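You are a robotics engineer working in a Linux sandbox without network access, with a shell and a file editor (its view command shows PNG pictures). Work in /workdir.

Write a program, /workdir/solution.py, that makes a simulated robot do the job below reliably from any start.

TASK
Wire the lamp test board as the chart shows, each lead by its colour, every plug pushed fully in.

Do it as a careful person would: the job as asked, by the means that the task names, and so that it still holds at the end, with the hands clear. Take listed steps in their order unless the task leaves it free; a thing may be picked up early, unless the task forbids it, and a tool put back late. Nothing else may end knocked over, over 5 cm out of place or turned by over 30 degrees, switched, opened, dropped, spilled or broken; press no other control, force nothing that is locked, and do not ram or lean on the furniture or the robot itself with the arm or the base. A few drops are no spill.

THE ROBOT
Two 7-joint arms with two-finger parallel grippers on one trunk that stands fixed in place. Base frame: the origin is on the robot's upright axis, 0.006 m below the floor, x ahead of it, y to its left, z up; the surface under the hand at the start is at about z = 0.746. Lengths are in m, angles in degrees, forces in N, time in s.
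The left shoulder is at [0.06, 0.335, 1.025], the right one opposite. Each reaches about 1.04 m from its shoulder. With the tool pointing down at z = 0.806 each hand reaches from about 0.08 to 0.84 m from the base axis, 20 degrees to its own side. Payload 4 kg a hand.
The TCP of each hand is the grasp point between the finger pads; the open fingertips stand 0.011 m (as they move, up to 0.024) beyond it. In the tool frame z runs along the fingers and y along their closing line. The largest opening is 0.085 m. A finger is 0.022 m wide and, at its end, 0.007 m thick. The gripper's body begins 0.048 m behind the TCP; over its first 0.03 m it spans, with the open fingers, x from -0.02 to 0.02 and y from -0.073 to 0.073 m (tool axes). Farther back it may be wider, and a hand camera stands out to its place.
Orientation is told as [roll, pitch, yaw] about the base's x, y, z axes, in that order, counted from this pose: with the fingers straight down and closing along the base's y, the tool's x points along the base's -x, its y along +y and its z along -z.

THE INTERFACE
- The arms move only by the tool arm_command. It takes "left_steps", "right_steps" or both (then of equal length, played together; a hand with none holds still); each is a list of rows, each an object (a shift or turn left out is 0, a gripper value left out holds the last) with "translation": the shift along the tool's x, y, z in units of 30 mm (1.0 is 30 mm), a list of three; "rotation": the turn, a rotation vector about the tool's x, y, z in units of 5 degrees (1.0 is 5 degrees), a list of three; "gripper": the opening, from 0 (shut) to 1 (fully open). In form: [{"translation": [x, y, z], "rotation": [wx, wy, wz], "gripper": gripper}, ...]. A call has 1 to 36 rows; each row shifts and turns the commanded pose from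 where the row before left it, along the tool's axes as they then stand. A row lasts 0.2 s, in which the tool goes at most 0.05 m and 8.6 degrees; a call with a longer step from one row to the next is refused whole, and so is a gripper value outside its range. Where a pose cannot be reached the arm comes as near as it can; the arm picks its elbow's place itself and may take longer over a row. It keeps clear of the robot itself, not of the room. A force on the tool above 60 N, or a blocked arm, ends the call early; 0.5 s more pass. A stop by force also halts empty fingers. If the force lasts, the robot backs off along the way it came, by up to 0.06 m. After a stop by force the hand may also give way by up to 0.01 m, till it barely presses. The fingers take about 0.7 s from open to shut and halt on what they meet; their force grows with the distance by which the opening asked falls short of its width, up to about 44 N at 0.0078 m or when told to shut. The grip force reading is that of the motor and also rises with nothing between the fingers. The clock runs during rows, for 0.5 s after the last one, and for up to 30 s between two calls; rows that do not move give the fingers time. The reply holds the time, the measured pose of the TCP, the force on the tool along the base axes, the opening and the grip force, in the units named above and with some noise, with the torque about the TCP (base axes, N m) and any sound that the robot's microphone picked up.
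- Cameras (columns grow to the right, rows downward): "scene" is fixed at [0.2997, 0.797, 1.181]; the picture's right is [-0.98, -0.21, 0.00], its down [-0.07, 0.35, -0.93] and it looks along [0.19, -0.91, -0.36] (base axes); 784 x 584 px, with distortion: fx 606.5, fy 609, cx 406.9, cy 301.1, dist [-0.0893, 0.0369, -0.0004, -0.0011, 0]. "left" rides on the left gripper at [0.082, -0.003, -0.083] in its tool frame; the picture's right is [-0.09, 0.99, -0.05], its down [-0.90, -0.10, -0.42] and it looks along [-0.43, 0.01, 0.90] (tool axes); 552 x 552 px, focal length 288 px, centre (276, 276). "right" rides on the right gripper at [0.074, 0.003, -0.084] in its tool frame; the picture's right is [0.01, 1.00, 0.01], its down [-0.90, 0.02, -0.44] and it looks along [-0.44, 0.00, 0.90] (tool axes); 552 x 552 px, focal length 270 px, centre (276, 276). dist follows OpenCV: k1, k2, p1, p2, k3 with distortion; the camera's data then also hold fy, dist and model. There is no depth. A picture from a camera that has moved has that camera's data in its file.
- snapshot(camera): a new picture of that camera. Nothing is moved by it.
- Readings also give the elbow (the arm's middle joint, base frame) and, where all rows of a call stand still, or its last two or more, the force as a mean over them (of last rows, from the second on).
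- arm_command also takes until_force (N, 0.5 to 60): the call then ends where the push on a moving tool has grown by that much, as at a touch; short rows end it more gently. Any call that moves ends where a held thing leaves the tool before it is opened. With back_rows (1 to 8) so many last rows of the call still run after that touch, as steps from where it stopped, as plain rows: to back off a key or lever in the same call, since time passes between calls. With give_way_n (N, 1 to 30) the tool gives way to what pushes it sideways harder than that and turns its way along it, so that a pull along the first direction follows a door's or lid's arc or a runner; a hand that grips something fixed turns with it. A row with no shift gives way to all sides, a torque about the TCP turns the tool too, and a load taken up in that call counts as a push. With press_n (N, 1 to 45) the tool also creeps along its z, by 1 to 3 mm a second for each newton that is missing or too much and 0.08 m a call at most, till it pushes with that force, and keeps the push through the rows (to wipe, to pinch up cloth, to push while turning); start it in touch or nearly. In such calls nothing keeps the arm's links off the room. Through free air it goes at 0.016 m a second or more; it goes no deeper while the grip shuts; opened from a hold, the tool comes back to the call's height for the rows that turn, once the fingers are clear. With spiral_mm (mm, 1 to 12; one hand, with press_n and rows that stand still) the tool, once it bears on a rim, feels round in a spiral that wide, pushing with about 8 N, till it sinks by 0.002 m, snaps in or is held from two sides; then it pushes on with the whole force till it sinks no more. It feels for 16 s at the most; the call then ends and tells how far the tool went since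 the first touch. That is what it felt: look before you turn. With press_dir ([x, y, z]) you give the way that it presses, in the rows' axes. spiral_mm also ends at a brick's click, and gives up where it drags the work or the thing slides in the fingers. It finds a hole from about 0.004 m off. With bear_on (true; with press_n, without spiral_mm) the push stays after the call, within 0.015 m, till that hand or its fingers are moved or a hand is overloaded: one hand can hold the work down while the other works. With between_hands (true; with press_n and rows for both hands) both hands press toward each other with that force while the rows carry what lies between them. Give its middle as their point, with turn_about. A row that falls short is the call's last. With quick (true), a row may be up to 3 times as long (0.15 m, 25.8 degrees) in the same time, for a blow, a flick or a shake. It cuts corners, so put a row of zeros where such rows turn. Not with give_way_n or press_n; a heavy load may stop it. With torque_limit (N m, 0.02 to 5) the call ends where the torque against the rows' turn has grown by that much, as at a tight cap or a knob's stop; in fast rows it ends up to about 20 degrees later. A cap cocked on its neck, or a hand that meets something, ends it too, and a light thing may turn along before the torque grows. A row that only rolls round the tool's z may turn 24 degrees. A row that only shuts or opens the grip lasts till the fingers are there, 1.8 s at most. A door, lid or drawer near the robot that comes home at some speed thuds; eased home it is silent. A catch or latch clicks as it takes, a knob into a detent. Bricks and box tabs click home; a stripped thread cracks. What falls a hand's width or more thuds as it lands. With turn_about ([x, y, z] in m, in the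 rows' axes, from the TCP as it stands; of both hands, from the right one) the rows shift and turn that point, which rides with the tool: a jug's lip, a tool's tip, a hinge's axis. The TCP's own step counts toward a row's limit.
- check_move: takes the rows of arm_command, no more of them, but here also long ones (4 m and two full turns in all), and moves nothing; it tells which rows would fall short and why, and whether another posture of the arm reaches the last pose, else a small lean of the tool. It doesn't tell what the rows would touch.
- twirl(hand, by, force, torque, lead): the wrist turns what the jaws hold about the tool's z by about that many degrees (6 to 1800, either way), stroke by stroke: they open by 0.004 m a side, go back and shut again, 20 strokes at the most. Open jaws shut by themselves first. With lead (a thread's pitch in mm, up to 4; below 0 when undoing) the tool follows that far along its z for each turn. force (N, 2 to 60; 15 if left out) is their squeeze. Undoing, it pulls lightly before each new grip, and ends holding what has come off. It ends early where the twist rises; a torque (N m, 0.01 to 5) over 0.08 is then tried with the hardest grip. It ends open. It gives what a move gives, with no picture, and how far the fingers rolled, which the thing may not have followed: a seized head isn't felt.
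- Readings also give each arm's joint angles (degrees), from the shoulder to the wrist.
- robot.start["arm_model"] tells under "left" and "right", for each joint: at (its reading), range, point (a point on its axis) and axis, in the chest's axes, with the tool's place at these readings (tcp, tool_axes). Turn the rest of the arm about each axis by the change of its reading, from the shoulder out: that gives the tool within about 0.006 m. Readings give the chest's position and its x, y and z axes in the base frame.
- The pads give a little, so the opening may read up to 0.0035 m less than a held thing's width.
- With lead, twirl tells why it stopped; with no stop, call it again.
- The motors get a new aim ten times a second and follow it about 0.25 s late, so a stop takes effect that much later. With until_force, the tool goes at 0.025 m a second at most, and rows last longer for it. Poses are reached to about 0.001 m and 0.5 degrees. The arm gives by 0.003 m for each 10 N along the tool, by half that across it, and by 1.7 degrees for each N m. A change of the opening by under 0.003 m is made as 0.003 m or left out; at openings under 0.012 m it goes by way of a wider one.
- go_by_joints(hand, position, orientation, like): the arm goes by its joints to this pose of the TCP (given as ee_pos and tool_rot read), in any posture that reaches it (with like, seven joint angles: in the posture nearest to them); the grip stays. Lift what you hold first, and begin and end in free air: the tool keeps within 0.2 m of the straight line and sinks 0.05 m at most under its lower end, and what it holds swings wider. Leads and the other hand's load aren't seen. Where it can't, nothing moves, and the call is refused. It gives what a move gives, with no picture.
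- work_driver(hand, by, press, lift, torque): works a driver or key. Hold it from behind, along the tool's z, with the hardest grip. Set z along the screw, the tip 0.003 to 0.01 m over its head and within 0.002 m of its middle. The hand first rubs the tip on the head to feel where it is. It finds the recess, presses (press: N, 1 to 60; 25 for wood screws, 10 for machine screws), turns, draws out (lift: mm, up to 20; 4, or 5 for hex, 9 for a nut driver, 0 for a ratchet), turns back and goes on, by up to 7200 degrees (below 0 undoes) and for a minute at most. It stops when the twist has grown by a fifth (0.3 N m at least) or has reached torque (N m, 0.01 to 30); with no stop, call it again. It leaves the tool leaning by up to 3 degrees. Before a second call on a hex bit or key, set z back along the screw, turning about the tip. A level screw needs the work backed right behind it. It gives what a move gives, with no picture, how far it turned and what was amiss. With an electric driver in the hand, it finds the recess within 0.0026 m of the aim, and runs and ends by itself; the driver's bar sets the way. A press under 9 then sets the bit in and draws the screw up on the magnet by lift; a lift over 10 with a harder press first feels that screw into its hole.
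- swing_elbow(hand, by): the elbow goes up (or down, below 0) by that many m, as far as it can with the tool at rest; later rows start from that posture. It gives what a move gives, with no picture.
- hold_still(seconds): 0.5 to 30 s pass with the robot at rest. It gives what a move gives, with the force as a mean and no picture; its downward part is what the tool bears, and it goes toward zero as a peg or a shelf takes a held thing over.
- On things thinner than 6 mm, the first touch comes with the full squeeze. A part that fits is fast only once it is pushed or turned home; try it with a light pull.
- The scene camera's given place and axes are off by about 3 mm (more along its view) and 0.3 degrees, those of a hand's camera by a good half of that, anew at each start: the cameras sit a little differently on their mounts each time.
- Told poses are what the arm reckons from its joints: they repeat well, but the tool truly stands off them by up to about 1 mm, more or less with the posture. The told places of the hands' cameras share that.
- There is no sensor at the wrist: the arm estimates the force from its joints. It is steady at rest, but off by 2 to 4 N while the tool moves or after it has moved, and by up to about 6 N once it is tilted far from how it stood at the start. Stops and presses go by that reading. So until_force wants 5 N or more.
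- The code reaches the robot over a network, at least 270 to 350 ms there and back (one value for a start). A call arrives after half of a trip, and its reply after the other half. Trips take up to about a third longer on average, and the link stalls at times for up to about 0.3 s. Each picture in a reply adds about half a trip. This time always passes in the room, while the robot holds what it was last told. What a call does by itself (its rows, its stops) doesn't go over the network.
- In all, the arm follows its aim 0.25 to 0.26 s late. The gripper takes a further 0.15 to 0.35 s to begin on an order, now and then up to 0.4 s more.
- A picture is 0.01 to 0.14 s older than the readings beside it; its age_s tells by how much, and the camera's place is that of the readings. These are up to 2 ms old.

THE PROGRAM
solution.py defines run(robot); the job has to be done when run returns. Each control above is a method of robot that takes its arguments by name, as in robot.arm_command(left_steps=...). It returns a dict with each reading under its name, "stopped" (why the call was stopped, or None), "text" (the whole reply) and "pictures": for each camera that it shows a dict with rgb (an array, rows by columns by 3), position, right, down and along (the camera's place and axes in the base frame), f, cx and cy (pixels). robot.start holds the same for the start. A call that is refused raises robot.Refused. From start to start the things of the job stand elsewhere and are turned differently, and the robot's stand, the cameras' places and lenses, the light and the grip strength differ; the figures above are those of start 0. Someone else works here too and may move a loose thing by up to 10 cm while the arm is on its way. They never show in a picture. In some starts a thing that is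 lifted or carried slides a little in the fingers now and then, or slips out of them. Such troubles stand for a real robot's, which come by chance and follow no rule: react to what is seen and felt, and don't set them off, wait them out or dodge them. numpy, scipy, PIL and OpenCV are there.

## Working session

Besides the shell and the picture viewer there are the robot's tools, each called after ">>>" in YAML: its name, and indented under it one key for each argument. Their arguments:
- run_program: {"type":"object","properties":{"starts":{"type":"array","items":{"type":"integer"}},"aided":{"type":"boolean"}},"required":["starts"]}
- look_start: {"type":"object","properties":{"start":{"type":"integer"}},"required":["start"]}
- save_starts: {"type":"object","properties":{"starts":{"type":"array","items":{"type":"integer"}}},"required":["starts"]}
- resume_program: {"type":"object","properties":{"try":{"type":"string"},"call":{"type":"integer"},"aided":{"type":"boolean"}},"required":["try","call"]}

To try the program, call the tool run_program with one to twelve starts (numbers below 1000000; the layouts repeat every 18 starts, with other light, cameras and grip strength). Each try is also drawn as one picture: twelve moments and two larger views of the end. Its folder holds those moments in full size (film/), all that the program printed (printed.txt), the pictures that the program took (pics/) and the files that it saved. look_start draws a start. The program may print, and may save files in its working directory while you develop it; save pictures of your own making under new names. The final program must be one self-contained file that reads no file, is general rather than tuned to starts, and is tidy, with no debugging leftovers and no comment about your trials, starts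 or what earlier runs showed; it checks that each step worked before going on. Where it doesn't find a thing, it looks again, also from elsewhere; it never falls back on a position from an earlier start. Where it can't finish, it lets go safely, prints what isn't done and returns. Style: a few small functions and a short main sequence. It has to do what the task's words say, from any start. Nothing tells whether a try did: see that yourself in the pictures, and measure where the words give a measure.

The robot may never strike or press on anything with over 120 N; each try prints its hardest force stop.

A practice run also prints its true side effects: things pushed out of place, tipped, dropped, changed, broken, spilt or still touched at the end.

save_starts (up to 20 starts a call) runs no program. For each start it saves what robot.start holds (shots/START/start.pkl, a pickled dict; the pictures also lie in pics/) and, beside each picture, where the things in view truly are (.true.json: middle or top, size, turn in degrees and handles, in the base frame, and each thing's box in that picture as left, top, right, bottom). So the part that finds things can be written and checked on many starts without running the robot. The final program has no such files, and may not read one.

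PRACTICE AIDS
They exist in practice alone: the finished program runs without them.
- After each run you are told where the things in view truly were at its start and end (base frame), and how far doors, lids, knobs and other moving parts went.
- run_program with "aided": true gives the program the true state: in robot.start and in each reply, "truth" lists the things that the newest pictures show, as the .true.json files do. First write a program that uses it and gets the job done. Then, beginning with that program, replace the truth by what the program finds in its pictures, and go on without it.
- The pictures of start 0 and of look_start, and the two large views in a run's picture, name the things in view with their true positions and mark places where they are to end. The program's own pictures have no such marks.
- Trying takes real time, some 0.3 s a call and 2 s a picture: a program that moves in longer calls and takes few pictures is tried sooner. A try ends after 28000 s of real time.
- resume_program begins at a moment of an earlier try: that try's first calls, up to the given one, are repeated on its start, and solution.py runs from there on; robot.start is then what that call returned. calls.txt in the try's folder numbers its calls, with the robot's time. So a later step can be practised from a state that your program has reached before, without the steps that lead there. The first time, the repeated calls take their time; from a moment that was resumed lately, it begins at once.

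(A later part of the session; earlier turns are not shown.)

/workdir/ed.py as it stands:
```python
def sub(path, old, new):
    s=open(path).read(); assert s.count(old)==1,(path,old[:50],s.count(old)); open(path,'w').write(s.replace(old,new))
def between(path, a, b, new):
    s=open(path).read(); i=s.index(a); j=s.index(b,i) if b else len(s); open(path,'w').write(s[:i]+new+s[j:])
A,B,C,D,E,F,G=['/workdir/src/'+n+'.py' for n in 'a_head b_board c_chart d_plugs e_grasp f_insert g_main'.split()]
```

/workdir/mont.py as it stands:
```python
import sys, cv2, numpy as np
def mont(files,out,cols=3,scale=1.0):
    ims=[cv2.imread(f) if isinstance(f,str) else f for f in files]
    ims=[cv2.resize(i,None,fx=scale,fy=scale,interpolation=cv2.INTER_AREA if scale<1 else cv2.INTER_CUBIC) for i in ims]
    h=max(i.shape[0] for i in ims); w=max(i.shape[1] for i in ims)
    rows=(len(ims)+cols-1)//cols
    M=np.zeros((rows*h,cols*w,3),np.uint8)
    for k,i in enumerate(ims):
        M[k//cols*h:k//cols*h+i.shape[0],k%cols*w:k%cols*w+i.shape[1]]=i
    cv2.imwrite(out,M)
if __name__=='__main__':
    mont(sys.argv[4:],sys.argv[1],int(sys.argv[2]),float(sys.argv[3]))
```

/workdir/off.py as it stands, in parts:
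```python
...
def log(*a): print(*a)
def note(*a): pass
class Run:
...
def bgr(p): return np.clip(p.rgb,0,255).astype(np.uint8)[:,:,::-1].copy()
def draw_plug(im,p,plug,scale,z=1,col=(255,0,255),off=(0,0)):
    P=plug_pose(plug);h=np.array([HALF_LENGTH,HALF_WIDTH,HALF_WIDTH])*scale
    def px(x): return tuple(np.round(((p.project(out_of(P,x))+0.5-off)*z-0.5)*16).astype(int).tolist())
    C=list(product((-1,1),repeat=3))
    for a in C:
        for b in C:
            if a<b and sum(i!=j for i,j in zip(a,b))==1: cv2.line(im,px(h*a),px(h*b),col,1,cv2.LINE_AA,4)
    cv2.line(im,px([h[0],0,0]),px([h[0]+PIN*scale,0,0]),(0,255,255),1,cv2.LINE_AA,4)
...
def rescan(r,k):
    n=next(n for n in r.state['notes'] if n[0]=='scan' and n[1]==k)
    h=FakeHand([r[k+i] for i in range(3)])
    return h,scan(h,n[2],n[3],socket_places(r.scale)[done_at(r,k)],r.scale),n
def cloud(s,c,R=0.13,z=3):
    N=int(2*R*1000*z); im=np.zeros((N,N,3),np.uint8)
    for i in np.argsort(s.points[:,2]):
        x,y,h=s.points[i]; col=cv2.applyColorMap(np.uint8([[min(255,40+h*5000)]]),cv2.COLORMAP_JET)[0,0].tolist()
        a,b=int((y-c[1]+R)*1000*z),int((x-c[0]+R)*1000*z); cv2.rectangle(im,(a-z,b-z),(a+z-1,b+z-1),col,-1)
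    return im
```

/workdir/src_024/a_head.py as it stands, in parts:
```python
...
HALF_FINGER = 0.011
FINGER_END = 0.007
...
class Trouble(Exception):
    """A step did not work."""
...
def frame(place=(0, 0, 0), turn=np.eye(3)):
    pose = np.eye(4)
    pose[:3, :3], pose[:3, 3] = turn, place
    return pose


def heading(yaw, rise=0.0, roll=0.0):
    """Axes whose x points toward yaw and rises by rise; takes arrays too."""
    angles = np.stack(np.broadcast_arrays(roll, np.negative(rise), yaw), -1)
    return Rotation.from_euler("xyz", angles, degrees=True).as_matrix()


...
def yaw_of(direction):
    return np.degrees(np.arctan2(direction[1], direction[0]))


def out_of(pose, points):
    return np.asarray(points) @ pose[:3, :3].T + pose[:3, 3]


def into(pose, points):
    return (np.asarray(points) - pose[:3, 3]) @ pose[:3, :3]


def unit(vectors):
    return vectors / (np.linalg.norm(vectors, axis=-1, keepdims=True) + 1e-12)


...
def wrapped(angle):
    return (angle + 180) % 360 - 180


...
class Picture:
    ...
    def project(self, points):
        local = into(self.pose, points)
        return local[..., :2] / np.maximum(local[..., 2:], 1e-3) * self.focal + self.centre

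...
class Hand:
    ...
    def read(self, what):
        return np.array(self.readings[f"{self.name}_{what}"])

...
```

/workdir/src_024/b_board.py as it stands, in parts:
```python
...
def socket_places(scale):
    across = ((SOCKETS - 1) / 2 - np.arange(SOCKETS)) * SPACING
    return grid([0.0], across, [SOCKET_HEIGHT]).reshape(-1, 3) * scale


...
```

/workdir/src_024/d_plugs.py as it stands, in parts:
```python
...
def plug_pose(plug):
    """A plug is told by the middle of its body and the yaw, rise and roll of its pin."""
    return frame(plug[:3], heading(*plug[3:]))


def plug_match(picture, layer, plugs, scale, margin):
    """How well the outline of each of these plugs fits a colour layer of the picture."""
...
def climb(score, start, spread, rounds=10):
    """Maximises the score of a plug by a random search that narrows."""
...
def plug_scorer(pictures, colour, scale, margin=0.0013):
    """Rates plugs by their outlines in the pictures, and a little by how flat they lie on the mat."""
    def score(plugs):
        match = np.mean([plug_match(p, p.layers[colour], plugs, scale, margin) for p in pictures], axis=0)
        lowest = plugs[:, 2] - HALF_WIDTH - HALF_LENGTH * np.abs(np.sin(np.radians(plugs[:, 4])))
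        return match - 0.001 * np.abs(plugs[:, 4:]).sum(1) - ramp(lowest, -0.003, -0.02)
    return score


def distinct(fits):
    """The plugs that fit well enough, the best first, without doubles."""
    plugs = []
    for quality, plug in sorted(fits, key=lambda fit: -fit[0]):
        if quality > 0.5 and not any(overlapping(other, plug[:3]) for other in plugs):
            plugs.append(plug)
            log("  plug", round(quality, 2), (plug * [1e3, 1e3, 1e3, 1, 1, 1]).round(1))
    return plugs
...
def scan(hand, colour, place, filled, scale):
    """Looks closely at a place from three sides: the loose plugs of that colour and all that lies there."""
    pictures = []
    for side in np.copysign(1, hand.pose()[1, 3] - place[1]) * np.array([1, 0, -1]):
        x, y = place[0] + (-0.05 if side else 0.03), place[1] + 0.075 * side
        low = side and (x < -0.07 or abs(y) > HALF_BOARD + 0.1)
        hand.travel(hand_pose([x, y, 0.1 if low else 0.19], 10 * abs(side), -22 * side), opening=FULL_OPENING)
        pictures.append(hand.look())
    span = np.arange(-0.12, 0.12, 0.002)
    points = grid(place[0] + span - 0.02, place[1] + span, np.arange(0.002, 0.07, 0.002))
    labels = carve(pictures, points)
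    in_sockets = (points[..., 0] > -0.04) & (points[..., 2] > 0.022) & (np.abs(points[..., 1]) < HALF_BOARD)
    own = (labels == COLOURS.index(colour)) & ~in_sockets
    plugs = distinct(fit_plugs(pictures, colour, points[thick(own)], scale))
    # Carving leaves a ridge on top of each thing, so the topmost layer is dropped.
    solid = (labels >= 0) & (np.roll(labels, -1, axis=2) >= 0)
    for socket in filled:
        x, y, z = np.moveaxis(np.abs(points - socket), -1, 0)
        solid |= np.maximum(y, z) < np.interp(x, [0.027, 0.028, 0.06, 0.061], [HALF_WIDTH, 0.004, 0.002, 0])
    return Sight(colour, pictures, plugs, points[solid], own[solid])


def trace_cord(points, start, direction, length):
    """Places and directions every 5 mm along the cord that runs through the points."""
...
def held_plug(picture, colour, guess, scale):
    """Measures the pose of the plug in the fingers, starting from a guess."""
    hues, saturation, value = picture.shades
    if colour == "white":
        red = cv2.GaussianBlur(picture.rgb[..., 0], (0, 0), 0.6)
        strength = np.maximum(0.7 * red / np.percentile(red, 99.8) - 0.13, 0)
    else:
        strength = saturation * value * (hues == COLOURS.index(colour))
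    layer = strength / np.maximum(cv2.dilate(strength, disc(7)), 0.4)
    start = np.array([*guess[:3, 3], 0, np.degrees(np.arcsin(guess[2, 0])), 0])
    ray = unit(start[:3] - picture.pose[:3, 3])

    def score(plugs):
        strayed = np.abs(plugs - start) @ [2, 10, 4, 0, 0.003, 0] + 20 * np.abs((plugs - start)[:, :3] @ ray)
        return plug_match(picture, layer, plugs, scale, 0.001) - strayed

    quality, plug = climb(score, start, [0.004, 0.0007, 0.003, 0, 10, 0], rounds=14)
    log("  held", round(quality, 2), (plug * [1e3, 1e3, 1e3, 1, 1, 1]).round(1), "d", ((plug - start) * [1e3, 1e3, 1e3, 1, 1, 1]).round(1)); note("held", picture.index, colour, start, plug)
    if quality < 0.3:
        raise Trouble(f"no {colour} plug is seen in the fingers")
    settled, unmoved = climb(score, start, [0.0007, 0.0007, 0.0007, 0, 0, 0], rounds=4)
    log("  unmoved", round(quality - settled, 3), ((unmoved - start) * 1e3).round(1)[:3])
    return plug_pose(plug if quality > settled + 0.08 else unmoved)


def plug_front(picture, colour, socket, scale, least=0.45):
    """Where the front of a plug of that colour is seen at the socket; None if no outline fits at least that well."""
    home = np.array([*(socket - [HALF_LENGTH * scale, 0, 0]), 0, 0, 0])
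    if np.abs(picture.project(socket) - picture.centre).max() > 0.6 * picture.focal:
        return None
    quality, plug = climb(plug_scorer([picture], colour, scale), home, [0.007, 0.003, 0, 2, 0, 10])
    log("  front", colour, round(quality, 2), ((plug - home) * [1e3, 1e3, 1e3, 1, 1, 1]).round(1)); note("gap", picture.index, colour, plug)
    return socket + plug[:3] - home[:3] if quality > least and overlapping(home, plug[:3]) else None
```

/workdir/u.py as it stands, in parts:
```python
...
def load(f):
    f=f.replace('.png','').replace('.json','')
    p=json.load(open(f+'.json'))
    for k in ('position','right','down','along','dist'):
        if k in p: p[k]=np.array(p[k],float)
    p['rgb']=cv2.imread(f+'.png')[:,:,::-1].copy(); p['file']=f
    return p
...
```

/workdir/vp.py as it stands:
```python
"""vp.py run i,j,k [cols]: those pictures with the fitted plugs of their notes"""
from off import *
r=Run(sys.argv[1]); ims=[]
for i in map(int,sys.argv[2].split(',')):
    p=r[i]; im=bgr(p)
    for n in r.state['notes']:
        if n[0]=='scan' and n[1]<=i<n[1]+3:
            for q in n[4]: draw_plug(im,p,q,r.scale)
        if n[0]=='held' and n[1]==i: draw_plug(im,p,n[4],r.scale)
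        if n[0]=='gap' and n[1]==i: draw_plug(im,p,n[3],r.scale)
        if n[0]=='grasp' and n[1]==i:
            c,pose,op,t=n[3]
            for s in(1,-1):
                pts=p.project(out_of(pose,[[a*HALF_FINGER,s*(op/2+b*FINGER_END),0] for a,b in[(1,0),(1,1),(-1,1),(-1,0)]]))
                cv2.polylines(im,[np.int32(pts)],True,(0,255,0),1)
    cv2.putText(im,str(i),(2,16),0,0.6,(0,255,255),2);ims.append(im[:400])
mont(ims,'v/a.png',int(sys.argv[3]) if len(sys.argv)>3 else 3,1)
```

View /workdir/v/a.png

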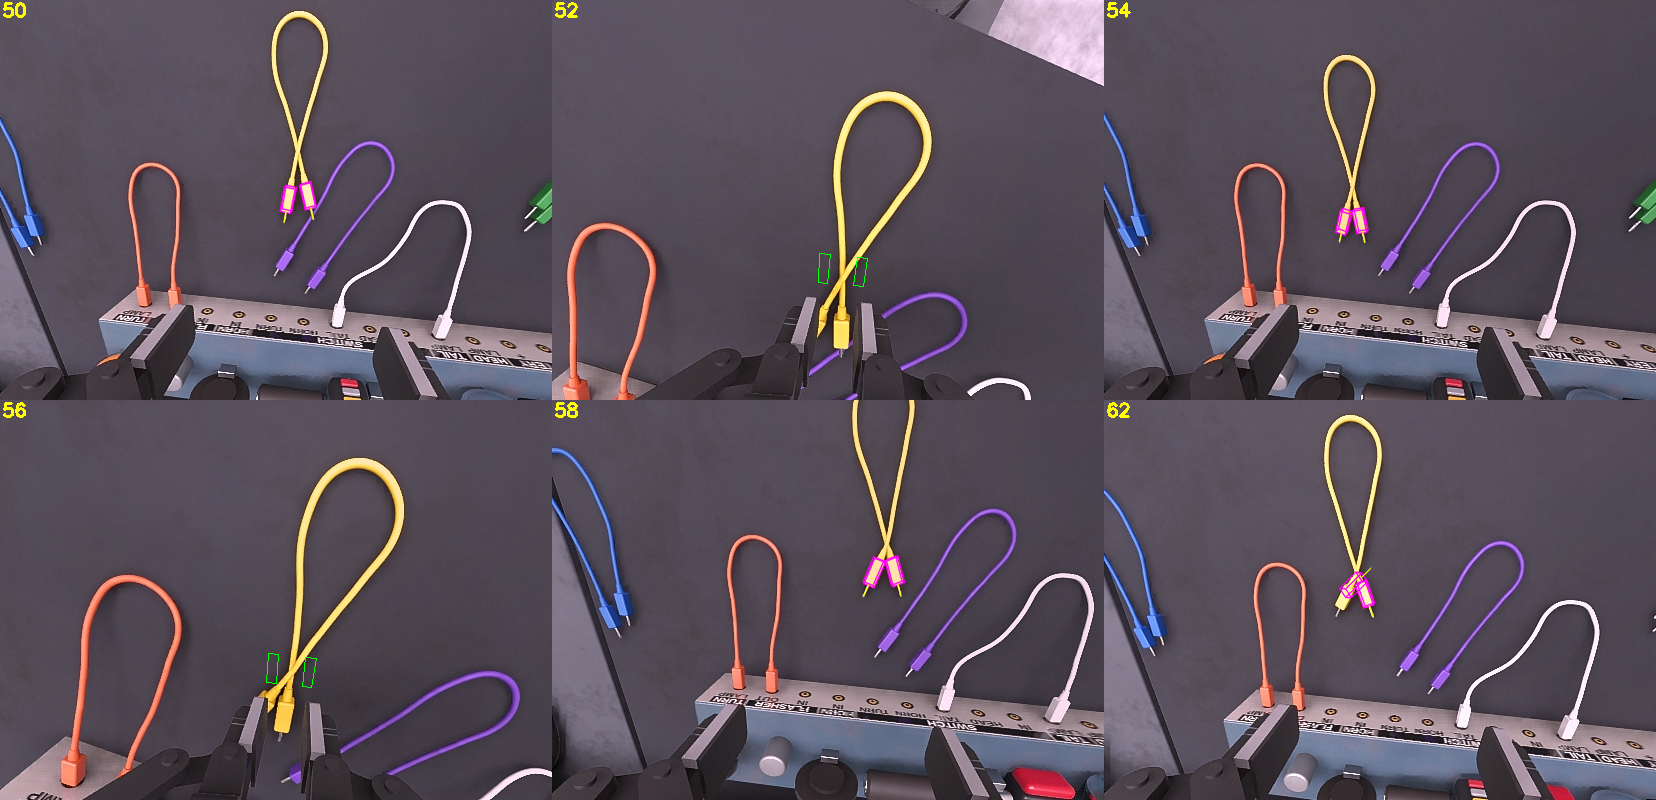

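```bash
cd /workdir && python3 vp.py 024_start83 86,88,89,90,102,104 3; grep -v "   cmd\|  front\|   park" runs/024_start83/log.txt | awk -F'[]p]' '$2>=86 && $2<=90 || $2>=103 && $2<=106' | cut -c1-130 | grep -v "lead "; grep "p89\]" runs/024_start83/log.txt | grep cmd | cut -c1-110
```

```text
[p88]   plug 0.9 [-164.2  166.7    5.5  -22.4   -0.4    2. ]
[p88]   plug 0.85 [-150.3  173.4    6.   -23.9   -3.6   -0.2]
[p88]   grasp 3.37 [-174.3  170.9    5.6] yaw 0 open 33.8
[p89]   last look 0.88 0.95 0.61 [ 0.1  0.5 -0. ]
[p89] TAKEN green left socket 1 side 1
[p90]   held 0.57 [-45.1 199.2 100.6   0.    5.1   0. ] d [ 1.4 -1.2  2.7  0.   5.3  0. ]
[p90]   unmoved 0.073 [ 0.6 -1.   1.2]
[p90]   board 5 of 5 [-0.2  0.5 -0. ] max 0.5 res [-0.  -0.3  2.4 -0.4 -0.3]
[p90]    press [-12.  -1.   1.] holder [ 4.  1. 24.] to go 17.4 holder moved [ 0. -0.  0.]
[p90]   felt -5.9 [3.8 0. ] False : it sank and bears again, or is held from
[p90]    press [-2. -0.  2.] holder [-1.  0.  2.] to go -6.2 holder moved [-0.3 -0.2 -0.1]
[p90]   NOT HOME [-2. -0.  2.] -6.2
[p103]   board 9 of 9 [-0.4 -0.1 -0.1] max 0.5 res [ 0.  -0.2 -0.3 -0.   1.4 -0.2 -0.5  1.2 -0.6]
[p103]   plug 0.81 [ -5.1 179.3   6.   -2.4   0.    0. ]
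[p103]   plug 0.62 [-137.4  134.6    6.  -145.8    0.     0. ]
[p106]   plug 0.52 [-140.6  136.2   32.6 -129.7   23.5   -0.5]
[p106]   grasp 15.09 [-135.9  141.9   23.4] yaw -95 open 41.7
[p106]   grasp 15.09 [-135.9  141.9   23.4] yaw -95 open 41.7
[p106] TROUBLE no red plug could be taken
[p89]    cmd 739.6 l 5 {'until_force': 15} [-179.7  171.2   15.8] [  0.  -26.   -9.8] F [-1.  2.  2.] w 0.034 
[p89]    cmd 741.3 l 4 {'until_force': 8} [-174.6  171.5    5.4] [  0.  -25.9  -9.9] F [-1.  1.  2.] w 0.034 q
[p89]    cmd 742.9 l 1  [-174.8  170.9    6.6] [ -0.3 -25.6  -9.8] F [-1.  1.  3.] w 0.0119 q [-19  53 -53 129
[p89]    cmd 746.8 l 5 {'until_force': 12} [-174.5  170.9   75.6] [ -0.3 -25.6  -9.7] F [-1.  2. -2.] w 0.0119
[p89]    cmd 759.0 l 15 {'until_force': 12} [-174.7  171.1  359.7] [ -0.3 -25.5  -9.7] F [-1.  2. -1.] w 0.011
[p89]    cmd 766.3 l 32  [-110.6  250.2  199.6] [ -0.1 -25.9  -9.3] F [1. 1. 2.] w 0.0119 q [-44  39 -76 106  
[p89]    cmd 770.1 l 11  [-57.3 200.4  98.9] [ -0.1 -25.8  -9.3] F [-0.  1.  1.] w 0.0119 q [-25  49 -60 104  
```

View /workdir/v/a.png

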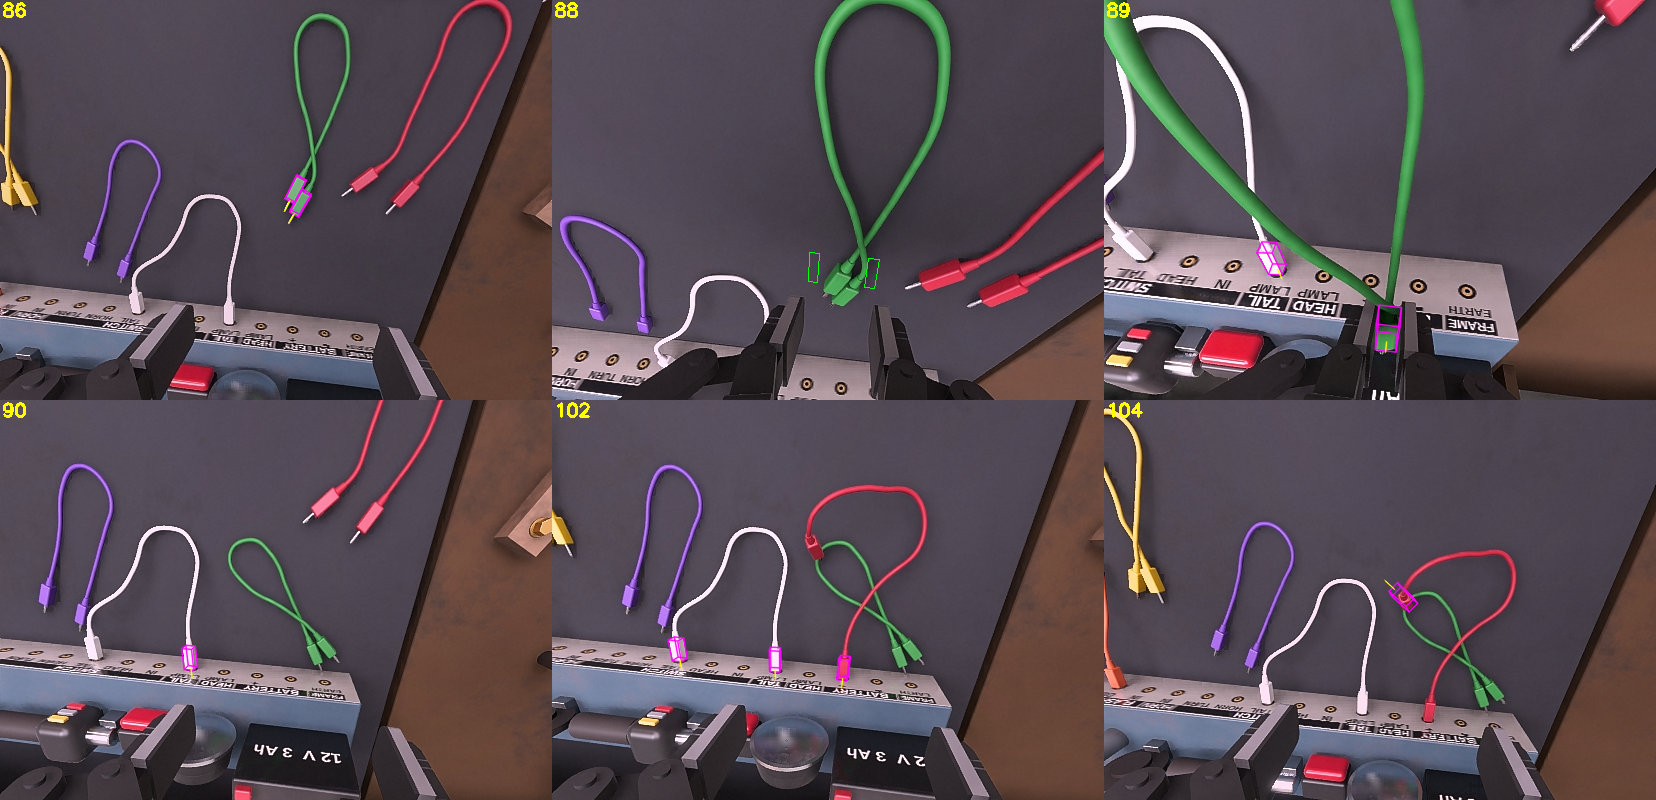

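```bash
cd /workdir && for s in 86 84 83; do grep -B2 "missed the cord" runs/024_start$s/log.txt | grep cmd | sed 's/ q .*//; s/{.until_force.: /{/' | cut -c1-120; done; echo ASIDE-OK; for s in 72 79 81 86; do grep -B1 "  aside" runs/024_start$s/log.txt | grep cmd | sed 's/ q .*//' | awk '{printf "%s ", $NF}'; done; echo; echo CAUGHT; for s in 72 81 84; do grep -B2 "lead is caught" runs/024_start$s/log.txt | grep cmd | sed 's/ q .*//; s/{.until_force.: /{/' | cut -c1-120; done
```

```text
[p119]    cmd 1329.8 l 4 {8} [-131.7  118.5    2. ] [ 0.1 -1.9 72.3] F [-0. -0.  0.] w 0.0192
[p119]    cmd 1331.7 l 1  [-131.4  118.7    2.1] [ 0.  -1.9 72.4] F [-0. -0. -0.] w 0.0
[p124]    cmd 1354.5 l 4 {8} [-131.3  112.2    1.4] [ 0.  -2.1 69.3] F [ 2.  0. -0.] w 0.0182
[p124]    cmd 1356.0 l 1  [-131.4  112.1    1.5] [ 0.  -2.1 69.3] F [2. 0. 0.] w 0.0003
[p129]    cmd 1379.0 l 4 {8} [-129.3  110.8    2.1] [-0.2 -2.1 67. ] F [0. 0. 0.] w 0.0189
[p129]    cmd 1380.8 l 1  [-129.2  110.8    2.1] [ 0.3 -2.2 67. ] F [ 1.  1. -0.] w 0.0003
[p134]    cmd 1404.0 l 4 {8} [-129.1  111.     1.2] [ 0.  -2.  66.4] F [2. 1. 0.] w 0.0189
[p134]    cmd 1405.6 l 1  [-129.3  110.5    1.5] [ 0.  -2.  66.4] F [2. 1. 0.] w 0.0003
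[p143]    cmd 1460.6 l 4 {8} [-118.2  116.3    6.3] [ 0. -2. 93.] F [1. 0. 0.] w 0.0192
[p143]    cmd 1462.2 l 1  [-118.2  116.2    6.6] [ 0. -2. 93.] F [1. 0. 1.] w 0.0003
[p58]    cmd 510.5 l 5 {8} [-101.4  211.9   24.1] [  0.2  -2.1 -45. ] F [ 2. -1.  0.] w 0.0241
[p58]    cmd 512.0 l 1  [-101.4  211.9   24.2] [  0.2  -2.1 -45. ] F [ 2. -1. -0.] w 0.0
[p63]    cmd 539.2 l 5 {8} [-94.5 210.   20.8] [  0.   -2.  -54.1] F [ 1. -2.  1.] w 0.0248
[p63]    cmd 541.1 l 1  [-94.5 209.9  21. ] [  0.   -2.  -54.1] F [ 1. -1.  1.] w 0.0
[p188]    cmd 1614.5 r 5 {8} [-178.3 -133.4    7.2] [-0.1 -1.8 34. ] F [1. 1. 4.] w 0.0145
[p188]    cmd 1616.0 r 1  [-179.2 -133.9    6. ] [-0.1 -1.8 34. ] F [2. 1. 2.] w 0.0
ASIDE-OK
0.0016 0.0016 0.0016 0.002 0.0032 0.0032 0.0023 0.0027 0.0023 0.0013 0.0013 
CAUGHT
[p98]    cmd 1050.2 r 5 {12} [-117.3   61.9   74. ] [ -0.1 -17.6   6.2] F [ 1.  1. -0.] w 0.0115
[p98]    cmd 1053.8 r 15 {12} [-111.1   60.6  128.6] [ -0.3 -18.6   5.9] F [ 5.  1. -5.] w 0.0115
[p113]    cmd 1290.2 l 5 {12} [-126.6   61.1   74.4] [  0.  -16.8 -10.5] F [ 1. -2. -0.] w 0.0111
[p113]    cmd 1292.8 l 15 {12} [-121.2   65.4  106.4] [  0.4 -17.5 -10.4] F [ 5. -1. -4.] w 0.0111
[p121]    cmd 1346.4 l 5 {12} [-124.    62.5   75.4] [ -0.1 -15.   -9.3] F [ 1. -2. -2.] w 0.0111
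[p121]    cmd 1349.5 l 15 {12} [-117.7   66.7  119.2] [  0.2 -16.2  -9.2] F [ 6. -0. -4.] w 0.0111
[p90]    cmd 828.8 l 5 {12} [-70.2  60.7  75.5] [ 0.  -4.8 38.2] F [ 1. -1. -1.] w 0.0116
[p90]    cmd 833.0 l 15 {12} [-69.1  62.7 140.7] [ 0.2 -5.3 38.3] F [ 3.  0. -9.] w 0.0116
[p98]    cmd 890.9 l 5 {12} [-69.9  62.9  75.4] [-0.2 -2.1 41.1] F [-0. -1. -3.] w 0.0116
[p98]    cmd 895.1 l 15 {12} [-69.   64.6 140.7] [ 0.  -2.6 41.3] F [ 2. -1. -6.] w 0.0116
```

```bash
cd /workdir && cat > vm.py <<'EOF'
"""vm.py run:i run:i ... : pictures of several runs with fits/grasps -> v/a.png (3 columns)"""
from off import *
ims=[]; runs={}
for a in sys.argv[1:]:
    name,i=a.split(':'); i=int(i); r=runs.setdefault(name,None) or Run(name); runs[name]=r
    p=r[i]; im=bgr(p)
    for n in r.state['notes']:
        if n[0]=='scan' and n[1]<=i<n[1]+3:
            for q in n[4]: draw_plug(im,p,q,r.scale)
        if n[0]=='held' and n[1]==i: draw_plug(im,p,n[4],r.scale)
        if n[0]=='grasp' and n[1]==i:
            c,pose,op,t=n[3]
            for s in(1,-1):
                pts=p.project(out_of(pose,[[a*HALF_FINGER,s*(op/2+b*FINGER_END),0] for a,b in[(1,0),(1,1),(-1,1),(-1,0)]]))
                cv2.polylines(im,[np.int32(pts)],True,(0,255,0),1)
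    cv2.putText(im,name[-2:]+':'+str(i),(2,16),0,0.6,(0,255,255),2);ims.append(im[:360,50:500])
mont(ims,'v/a.png',3,1)
EOF
python3 vm.py 024_start86:123 024_start84:57 024_start84:87 024_start72:95 024_start81:110 024_start83:185
```

```text
(no output)
```

View /workdir/v/a.png

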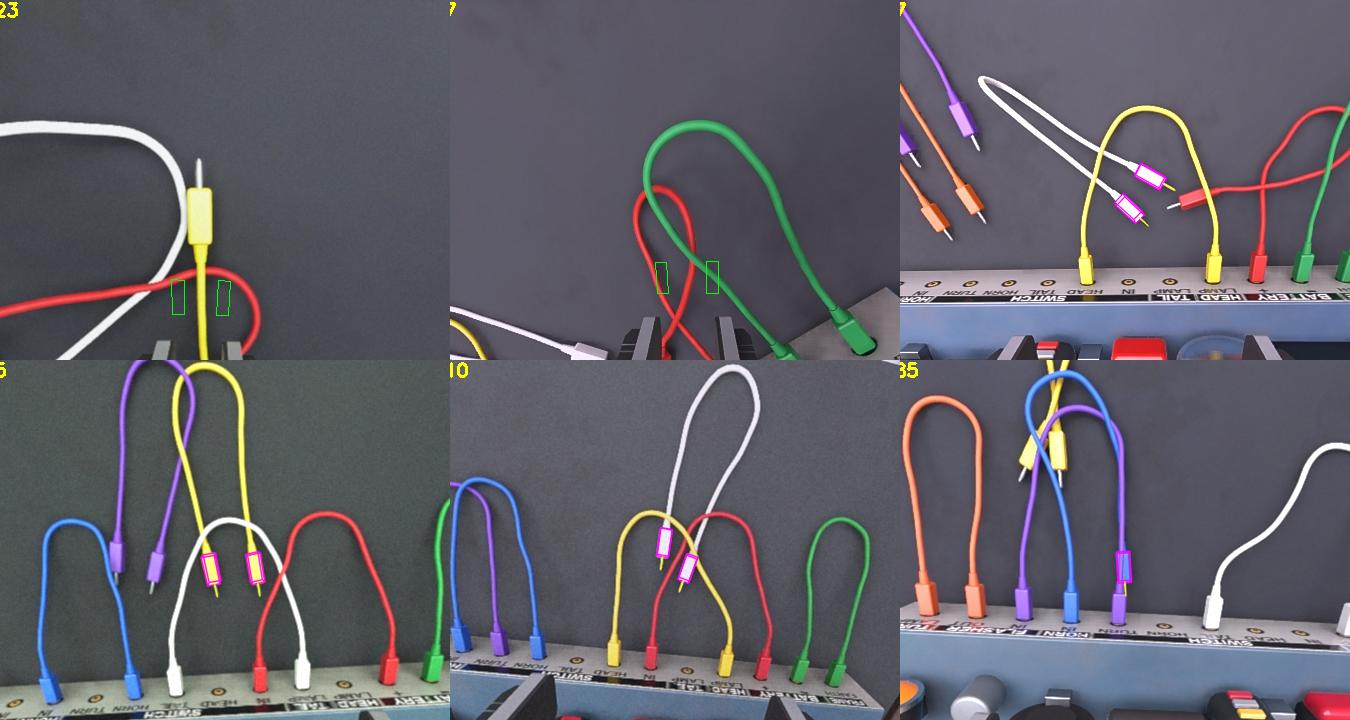

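```bash
cd /workdir && cat > gs.py <<'EOF'
"""gs.py run-glob: plug grasps with outcome"""
from off import *
import glob,re,os,pickle
rows=[]
for d in sorted(sum([glob.glob('runs/'+g) for g in sys.argv[1:]],[])):
    if not os.path.exists(d+'/meta.pkl'): continue
    pics,st=pickle.load(open(d+'/meta.pkl','rb')); L=open(d+'/log.txt').read().split('\n')
    for n in st.get('notes',[]):
        if n[0]!='grasp' or n[2]=='cord': continue
        c,pose,op,t=n[3]; k=n[1]+1
        ls=[l for l in L if l.startswith(f'[p{k}]')]; l2=[l for l in L if l.startswith(f'[p{k+1}]')]
        w=[re.search(r' w ([\d.]+)',l).group(1) for l in ls if re.search(r'cmd \S+ \w 1 ',l)]
        tr=[l.split('TROUBLE')[1][:34] for l in ls if 'TROUBLE' in l] or [l.split(']',1)[1][:42] for l in l2 if 'TROUBLE' in l or 'NOT HOME' in l]
        loc=into(frame(t[:3],heading(t[3])),pose[:3,3]); lean=np.degrees(np.arccos(-pose[2,2])); skew=wrapped(yaw_of(pose[:3,1])-90-t[3])
        rows.append((d[5:8]+d[-3:]+':'+str(n[1]),n[2][:3],c,-loc[0]*1e3,loc[2]*1e3,lean,skew,t[4],t[5],t[2]*1e3,float(w[0])*1e3 if w else -1,tr[0] if tr else ''))
print(len(rows),'grasps',sum(bool(r[-1]) for r in rows),'bad')
for lo,hi in [(0,.3),(.3,1),(1,2),(2,3),(3,20)]:
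    s=[r for r in rows if lo<=r[2]<hi]; print('cost',lo,hi,len(s),sum(bool(r[-1]) and 'caught' not in r[-1] for r in s))
for name,f in [('back>9',lambda r:r[3]>9),('back 6-9',lambda r:6<r[3]<=9),('lean>22',lambda r:r[5]-r[7]>22),('skew>15',lambda r:abs(r[6])>15),('dz>1',lambda r:r[4]>1),('roll>20',lambda r:abs(r[8])>20)]:
    s=[r for r in rows if f(r)]; print(name,len(s),sum(bool(r[-1]) and 'caught' not in r[-1] for r in s))
print('cost back dz lean skew rise roll z width')
for r in rows:
    if r[-1] and 'caught' not in r[-1]: print(r[0],r[1],' '.join(f'{v:.0f}' if i else f'{v:.1f}' for i,v in enumerate(r[2:-1])),r[-1])
EOF
python3 gs.py '024*' '023*'
```

```text
156 grasps 19 bad
cost 0 0.3 98 2
cost 0.3 1 24 4
cost 1 2 15 2
cost 2 3 11 2
cost 3 20 8 4
back>9 12 4
back 6-9 3 0
lean>22 23 7
skew>15 6 2
dz>1 1 0
roll>20 8 2
cost back dz lean skew rise roll z width
023t45:22 ora 0.0 4 -1 16 0 0 -3 5 12    NOT HOME [-20.  -1.   0.] -6.1
023t67:28 ora 0.5 4 -0 27 0 1 0 6 2  the fingers did not shut on the o
024t72:134 pur 1.3 10 -3 8 0 -18 2 10 7  the fingers did not shut on the p
024t75:28 ora 0.8 4 1 28 0 2 -2 5 2  the fingers did not shut on the o
024t75:108 whi 8.1 1 -5 4 0 -5 -3 7 12  TROUBLE the white plug has slid too far i
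024t75:129 red 0.8 4 -7 24 0 20 1 12 12  TROUBLE the pin did not find its socket
024t77:122 gre 3.2 11 0 26 0 -0 0 5 0  the fingers did not shut on the g
024t83:64 yel 2.6 1 -3 9 22 -0 -0 6 42  the fingers came down on somethin
024t83:80 yel 1.7 4 -6 14 0 5 -5 15 4  the fingers did not shut on the y
024t83:88 gre 3.4 11 0 26 22 -0 2 6 12    NOT HOME [-2. -0.  2.] -6.2
024t83:200 blu 2.7 11 -1 27 0 1 3 7 3  the fingers did not shut on the b
024t83:222 blu 3.1 4 -5 16 0 -10 -11 8 12    NOT HOME [-19.  -2.   6.] -4.6
024t84:47 red 0.0 4 -6 10 0 -6 45 10 16  the fingers did not shut on the r
024t84:52 red 0.4 4 -6 10 0 -6 -30 10 16  the fingers did not shut on the r
```

```bash
cd /workdir && grep "p131\]" runs/024_start75/log.txt | grep -v "front\|park\|cmd" | cut -c1-130; grep "p224\]" runs/024_start83/log.txt | grep -v "front\|park\|cmd" | cut -c1-130; grep -h felt runs/024*/log.txt | cut -c1-50 | tr '\n' ';'; python3 vm.py 024_start75:127 024_start75:130 024_start75:131 024_start83:220 024_start83:223 024_start83:225
```

```text
[p131]   held 0.68 [-47.6  82.   97.6   0.   -8.2   0. ] d [ 0.   0.2  0.   0.  -8.1  0. ]
[p131]   unmoved 0.078 [0.5 0.2 0.4]
[p131]   board 5 of 6 [-0.5 -0.3 -0.2] max 0.5 res [-0.1 -0.2  0.4  0.4 -0.4]
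[p131]    press [-10.   2.   4.] holder [ 4. -1. 26.] to go 15.4 holder moved [-0.1  0.   0. ]
[p131]   felt 15.0 [4.9 5. ] False 
[p131] TROUBLE the pin did not find its socket
[p224]   held 0.52 [-43.7 -40.1 102.1   0.    2.3   0. ] d [3.4 0.5 6.7 0.  2.3 0. ]
[p224]   unmoved 0.055 [0.2 0.2 0.5]
[p224]   board 6 of 6 [ 0.4 -0.7  0.4] max 1.3 res [-0.2 -0.2  2.6 -0.7  0.4 -0.3]
[p224]    press [-1. -3.  3.] holder [ 3.  0. 28.] to go 5.0 holder moved [0. 0. 0.]
[p224]    press [ 0. -1.  3.] holder [ 1.  1. 34.] to go 0.1 holder moved [-0.1  0.   0.1]
[p224]    press [ 1. -1.  6.] holder [ 3. -0. 34.] to go -2.3 holder moved [-0. -0.  0.]
[p224]    press [-0. -1.  4.] holder [ 1.  1. 35.] to go -2.4 holder moved [-0.  0. -0.]
[p224]    press [-5. -1.  5.] holder [ 2. -0. 36.] to go -2.4 holder moved [0.1 0.2 0.3]
[p224]    press [-8.  1.  4.] holder [ 7. -1. 35.] to go -2.7 holder moved [0.  0.2 0.3]
[p224]    press [-12.  -2.   3.] holder [11. -2. 34.] to go -3.2 holder moved [0.1 0.3 0.3]
[p224]    press [-17.  -4.   6.] holder [13. -1. 35.] to go -3.8 holder moved [0.1 0.3 0.2]
[p224]    press [-19.  -2.   6.] holder [18. -2. 34.] to go -4.6 holder moved [0.1 0.3 0.3]
[p224]   NOT HOME [-19.  -2.   6.] -4.6
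[p30]   felt 12.1 [0.8 5.3] False : it sank and be;[p124]   felt 5.5 [-0.4  2. ] False ): it sank and;[p116]   felt 7.8 [0.5 1.4] False : it sank and be;[p131]   felt 15.0 [4.9 5. ] False ;[p60]   felt 6.9 [-1.6  0.2] False ): it sank and ;[p113]   felt 10.3 [3.4 2.8] False : it sank and b;[p139]   felt 9.6 [0.7 3.2] False ;[p58]   felt 7.1 [0.2 1.7] False ): it sank and be;[p128]   felt 9.7 [-1.7  6.4] False ;[p152]   felt 5.0 [0.2 4.1] False : it sank and be;[p90]   felt -5.9 [3.8 0. ] False : it sank and be;[p39]   felt 11.4 [-0.3  2.1] False : it sank and ;[p82]   felt 8.2 [0.7 1.5] False : it sank and bea;[p172]   felt 8.4 [0.9 2.1] False : it sank and be;
```

View /workdir/v/a.png

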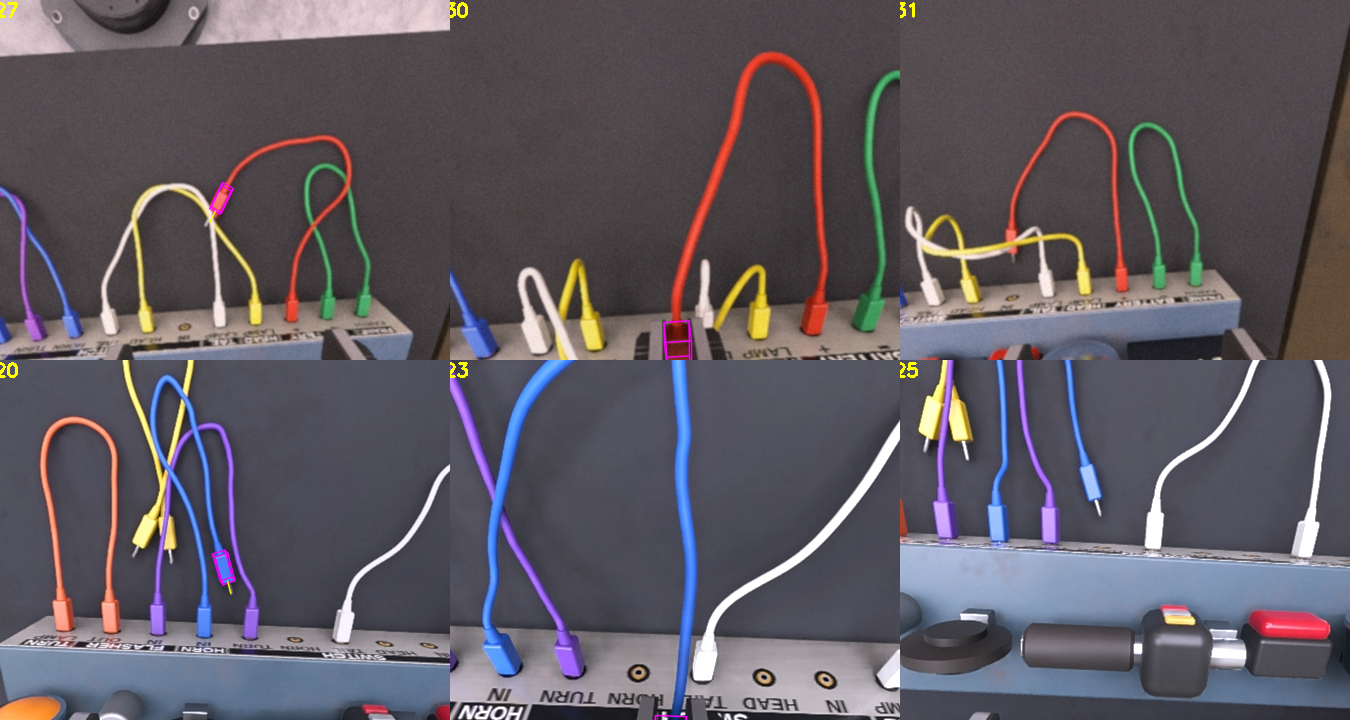

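```bash
cd /workdir && cat > zs.py <<'EOF'
import glob,re,sys,numpy as np
np.set_printoptions(suppress=True,precision=2,linewidth=150)
def vec(s): return np.array(s.replace('[',' ').replace(']',' ').split(),float)
R=[]
for d in sorted(sum([glob.glob('runs/'+g) for g in sys.argv[1:]],[])):
    L=open(d+'/log.txt').read().split('\n'); hand=None
    for i,l in enumerate(L):
        if 'TAKEN' in l: hand=l.split()[3][0]
        if '  held' in l and 'unmoved' in L[i+1]:
            q=float(l.split()[2]); dd=vec(l.split(' d ')[1]); m=float(L[i+1].split()[2]); u=vec(L[i+1].split(None,3)[3]); tag=l.split()[0]
            P=[];end=None;felt=0
            for k in L[i+2:]:
                if not k.startswith(tag): break
                if 'felt' in k: felt=1
                if 'HOME' in k: end='NOT' not in k; break
                g=re.search(r'cmd \S+ (\w) \d+ (\{.*?\})? (\[.*?\])',k)
                if g and g.group(1)==hand: P.append(vec(g.group(3)))
            if end and len(P)>1: R.append([q,m,dd[0],dd[2],dd[4],u[2],*(P[-1]-P[0])[1:],hand=='l',felt])
R=np.array(R); print(len(R))
for h in (0,1): s=R[R[:,8]==h]; print('hand',h,'dy,dz median',np.median(s[:,6:8],0),'std',s[:,6:8].std(0))
print('q margin dx dz drise uz | pred tip dz | dy dz felt')
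for r in R[np.argsort(-R[:,1])]:
    if r[1]>0.025 or r[9]: print(r[:6], round(r[3]+22*np.radians(r[4])-r[5],1), r[[6,7,9]])
EOF
python3 zs.py '024*'
```

```text
133
hand 0 dy,dz median [0.  0.2] std [0.61 1.01]
hand 1 dy,dz median [0.1 0.3] std [0.64 1.16]
q margin dx dz drise uz | pred tip dz | dy dz felt
[1.   0.17 3.2  3.   3.4  2.3 ] 2.0 [0.  1.3 0. ]
[0.73 0.13 3.2  5.8  3.2  2.  ] 5.0 [-0.9  6.1  1. ]
[ 0.8   0.11  2.2   0.2  -5.1   0.1 ] -1.9 [ 0.  -0.2  0. ]
[ 0.69  0.08 -0.2  -0.6   2.8  -0.7 ] 1.2 [-0.9 -0.5  0. ]
[ 0.75  0.06 -0.4  -0.8  -5.8  -1.  ] -2.0 [ 0.2 -0.2  0. ]
[ 0.55  0.05 -0.   -0.   -4.7  -0.6 ] -1.2 [0.3 1.4 0. ]
[ 0.46  0.04 -0.1  -0.2  -7.2   2.  ] -5.0 [0.3 3.5 1. ]
[ 0.6   0.04  0.4   0.4   6.5  -0.8 ] 3.7 [-0.2  1.2  0. ]
[ 0.69  0.04 -0.4  -0.6  -1.6  -1.5 ] 0.3 [ 0.1 -0.2  0. ]
[ 0.91  0.04 -0.5  -0.7   1.4  -0.5 ] 0.3 [0.8 1.7 0. ]
[ 1.01  0.04 -0.2  -0.4   4.   -0.8 ] 1.9 [-0.8 -0.6  0. ]
[ 0.86  0.04  0.5   0.7  -1.9   0.1 ] -0.1 [-0.2 -0.8  0. ]
[ 0.58  0.03  1.2   1.5  -6.5   1.1 ] -2.1 [0.4 0.5 0. ]
[ 0.59  0.03 -0.3  -0.5  -2.9  -0.4 ] -1.2 [1.2 2.8 1. ]
[ 0.56  0.03  0.4   0.7  -3.3   1.  ] -1.6 [1.2 2.5 1. ]
[ 0.78  0.03  0.    0.1   1.   -0.2 ] 0.7 [-0.5  0.   0. ]
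[ 0.87  0.03 -0.5  -0.7  -7.6  -1.5 ] -2.1 [ 0.4 -0.3  0. ]
[ 0.65  0.03 -1.   -1.3   2.7  -0.5 ] 0.2 [ 0.1 -0.8  0. ]
[ 0.63  0.03  0.    0.   -2.3  -1.2 ] 0.3 [ 0.  -0.9  0. ]
[ 0.86  0.03 -0.2  -0.4   2.4  -0.6 ] 1.1 [ 0.2 -0.6  0. ]
[ 0.92  0.03 -0.2  -0.3  -1.8  -0.6 ] -0.4 [-0.9 -0.1  0. ]
[ 0.67  0.03  1.6   2.1  -2.5   2.2 ] -1.1 [-1.5  1.7  1. ]
[ 0.74  0.02 -0.5  -0.8  -1.   -0.9 ] -0.3 [0.7 2.1 1. ]
[ 0.81  0.02 -1.2  -1.5  -2.2  -1.3 ] -1.0 [-0.7  0.2  1. ]
[ 0.85  0.02  1.4   1.5  -3.    1.  ] -0.7 [-0.1  2.2  1. ]
[ 0.79  0.01 -0.9  -1.3  -1.6  -2.  ] 0.1 [0.1 2.2 1. ]
[ 0.66  0.01 -0.2  -0.5  -2.3  -0.3 ] -1.1 [-0.3  0.8  1. ]
[ 0.51  0.01  1.8   2.5  -4.6   0.5 ] 0.2 [-0.3  1.9  1. ]
[ 0.88  0.   -0.3  -0.5   0.5  -0.5 ] 0.2 [0.2 0.  1. ]
```

```bash
cd /workdir && grep -n "def rescan" -A16 off.py; grep -n "def done_at" -A4 off.py; grep -n "def cloud" -A3 off.py; head -8 off.py
```

```text
36:def rescan(r,k):
37-    n=next(n for n in r.state['notes'] if n[0]=='scan' and n[1]==k)
38-    h=FakeHand([r[k+i] for i in range(3)])
39-    return h,scan(h,n[2],n[3],socket_places(r.scale)[done_at(r,k)],r.scale),n
40-def cloud(s,c,R=0.13,z=3):
41-    N=int(2*R*1000*z); im=np.zeros((N,N,3),np.uint8)
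42-    for i in np.argsort(s.points[:,2]):
43-        x,y,h=s.points[i]; col=cv2.applyColorMap(np.uint8([[min(255,40+h*5000)]]),cv2.COLORMAP_JET)[0,0].tolist()
44-        a,b=int((y-c[1]+R)*1000*z),int((x-c[0]+R)*1000*z); cv2.rectangle(im,(a-z,b-z),(a+z-1,b+z-1),col,-1)
45-    return im
35:def done_at(r,k): return [n[3] for n in r.state['notes'] if n[0]=='seated' and n[1]<=k]
36-def rescan(r,k):
37-    n=next(n for n in r.state['notes'] if n[0]=='scan' and n[1]==k)
38-    h=FakeHand([r[k+i] for i in range(3)])
39-    return h,scan(h,n[2],n[3],socket_places(r.scale)[done_at(r,k)],r.scale),n
40:def cloud(s,c,R=0.13,z=3):
41-    N=int(2*R*1000*z); im=np.zeros((N,N,3),np.uint8)
42-    for i in np.argsort(s.points[:,2]):
43-        x,y,h=s.points[i]; col=cv2.applyColorMap(np.uint8([[min(255,40+h*5000)]]),cv2.COLORMAP_JET)[0,0].tolist()
import pickle, glob, json, sys, cv2, numpy as np
from mont import mont
import u
np.set_printoptions(suppress=True, linewidth=200, precision=4)
_STATE={}
for f in sorted(glob.glob('/workdir/src/[a-z]_*.py')): exec(compile(open(f).read(),f,'exec'))
def log(*a): print(*a)
def note(*a): pass
```

```bash
cd /workdir && cat > /tmp/p7.py <<'EOF'
import sys; sys.path.insert(0,'/workdir')
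from ed import *
sub(D,"np.arange(0.002, 0.07, 0.002))","np.arange(0.002, 0.11, 0.002))")
between(D,"    ray = unit(start[:3]","def plug_front",'''
    def score(plugs):
        return plug_match(picture, layer, plugs, scale, 0.001) - np.abs(plugs - start) @ [4, 10, 30, 0, 0.003, 0]

    quality, plug = climb(score, start, [0.005, 0.0007, 0.001, 0, 10, 0], rounds=14)
    log("  held", round(quality, 2), (plug * [1e3, 1e3, 1e3, 1, 1, 1]).round(1), "d", ((plug - start) * [1e3, 1e3, 1e3, 1, 1, 1]).round(1)); note("held", picture.index, colour, start, plug)
    if quality < 0.3:
        raise Trouble(f"no {colour} plug is seen in the fingers")
    settled, untilted = climb(score, start, [0.002, 0.0007, 0.0003, 0, 0, 0], rounds=6)
    log("  unmoved", round(quality - settled, 3), ((untilted - start) * 1e3).round(1)[:3])
    return plug_pose(plug if quality > settled + 0.05 else untilted)


''')
EOF
python3 /tmp/p7.py; cat > t7.py <<'EOF'
from off import *
import off
off.log=lambda *a:None
for name in sys.argv[1:]:
    r=Run(name); out=[]
    for n in r.state['notes']:
        if n[0]!='scan': continue
        seated=[m[3] for m in r.state['notes'] if m[0]=='seated' and m[1]<=n[1] and m[2]==n[2]]
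        if not seated or len(out)>9: continue
        h,s,_=rescan(r,n[1]); sock=socket_places(r.scale)[seated[-1]]
        st=trace_cord(s.points[s.own],sock-[0.04,0,0],np.array([-1.,0,0]),0.36)
        P=np.array([sock-[0.04,0,0]]+[p for p,_ in st]); Ls=np.r_[0,np.cumsum(np.linalg.norm(np.diff(P,axis=0),axis=1))]
        d=np.linalg.norm(P-s.plugs[0][:3],axis=1) if s.plugs else None
        out.append(f"{n[1]}{n[2][0]}:L{Ls[-1]*1e3:.0f}"+(f"/d{d.min()*1e3:.0f}@{Ls[d.argmin()]*1e3:.0f}" if s.plugs else ""))
    print(name,round(r.scale,3),' '.join(out))
EOF
python3 t7.py 024_start77 024_start83 024_start84
```

```text
024_start77 0.946 25p:L53/d100@37 40o:L0/d103@0 55b:L52/d97@42 70w:L0/d111@0 89y:L179/d113@31 104r:L46/d104@46 119g:L106/d113@36 126g:L172 132g:L173 138g:L172
024_start83 0.971 25o:L0/d109@0 40w:L20/d119@20 103r:L66/d76@66 107r:L66/d77@66 111r:L61/d78@61 115r:L66/d77@66 122g:L0/d50@0 126g:L0/d67@0 130g:L0/d91@0 134g:L0/d75@0
024_start84 0.993 25g:L0/d128@0 40r:L147/d51@0 44r:L133/d53@26 49r:L0/d56@0 54r:L0/d57@0 59r:L0/d65@0 77y:L15/d131@15 108p:L0/d119@0 123o:L0/d117@0 138b:L82/d49@56
```

```bash
cd /workdir && cat > t8.py <<'EOF'
from off import *
import off
off.log=lambda *a:None
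ims=[]
for a in sys.argv[1:]:
    name,k=a.split(':'); r=Run(name); h,s,n=rescan(r,int(k))
    im=cloud(s._replace(points=s.points[s.own]),n[3]-[0.02,0,0,0,0,0],0.125,2); cv2.putText(im,a[-6:]+n[2],(2,16),0,0.6,(0,255,255),1); ims.append(cv2.resize(im,(330,330),interpolation=cv2.INTER_AREA))
mont(ims,'v/a.png',4,1)
EOF
python3 t8.py 024_start77:25 024_start77:40 024_start77:70 024_start77:126 024_start83:103 024_start84:54 024_start83:49 024_start83:85
```

```text
(no output)
```

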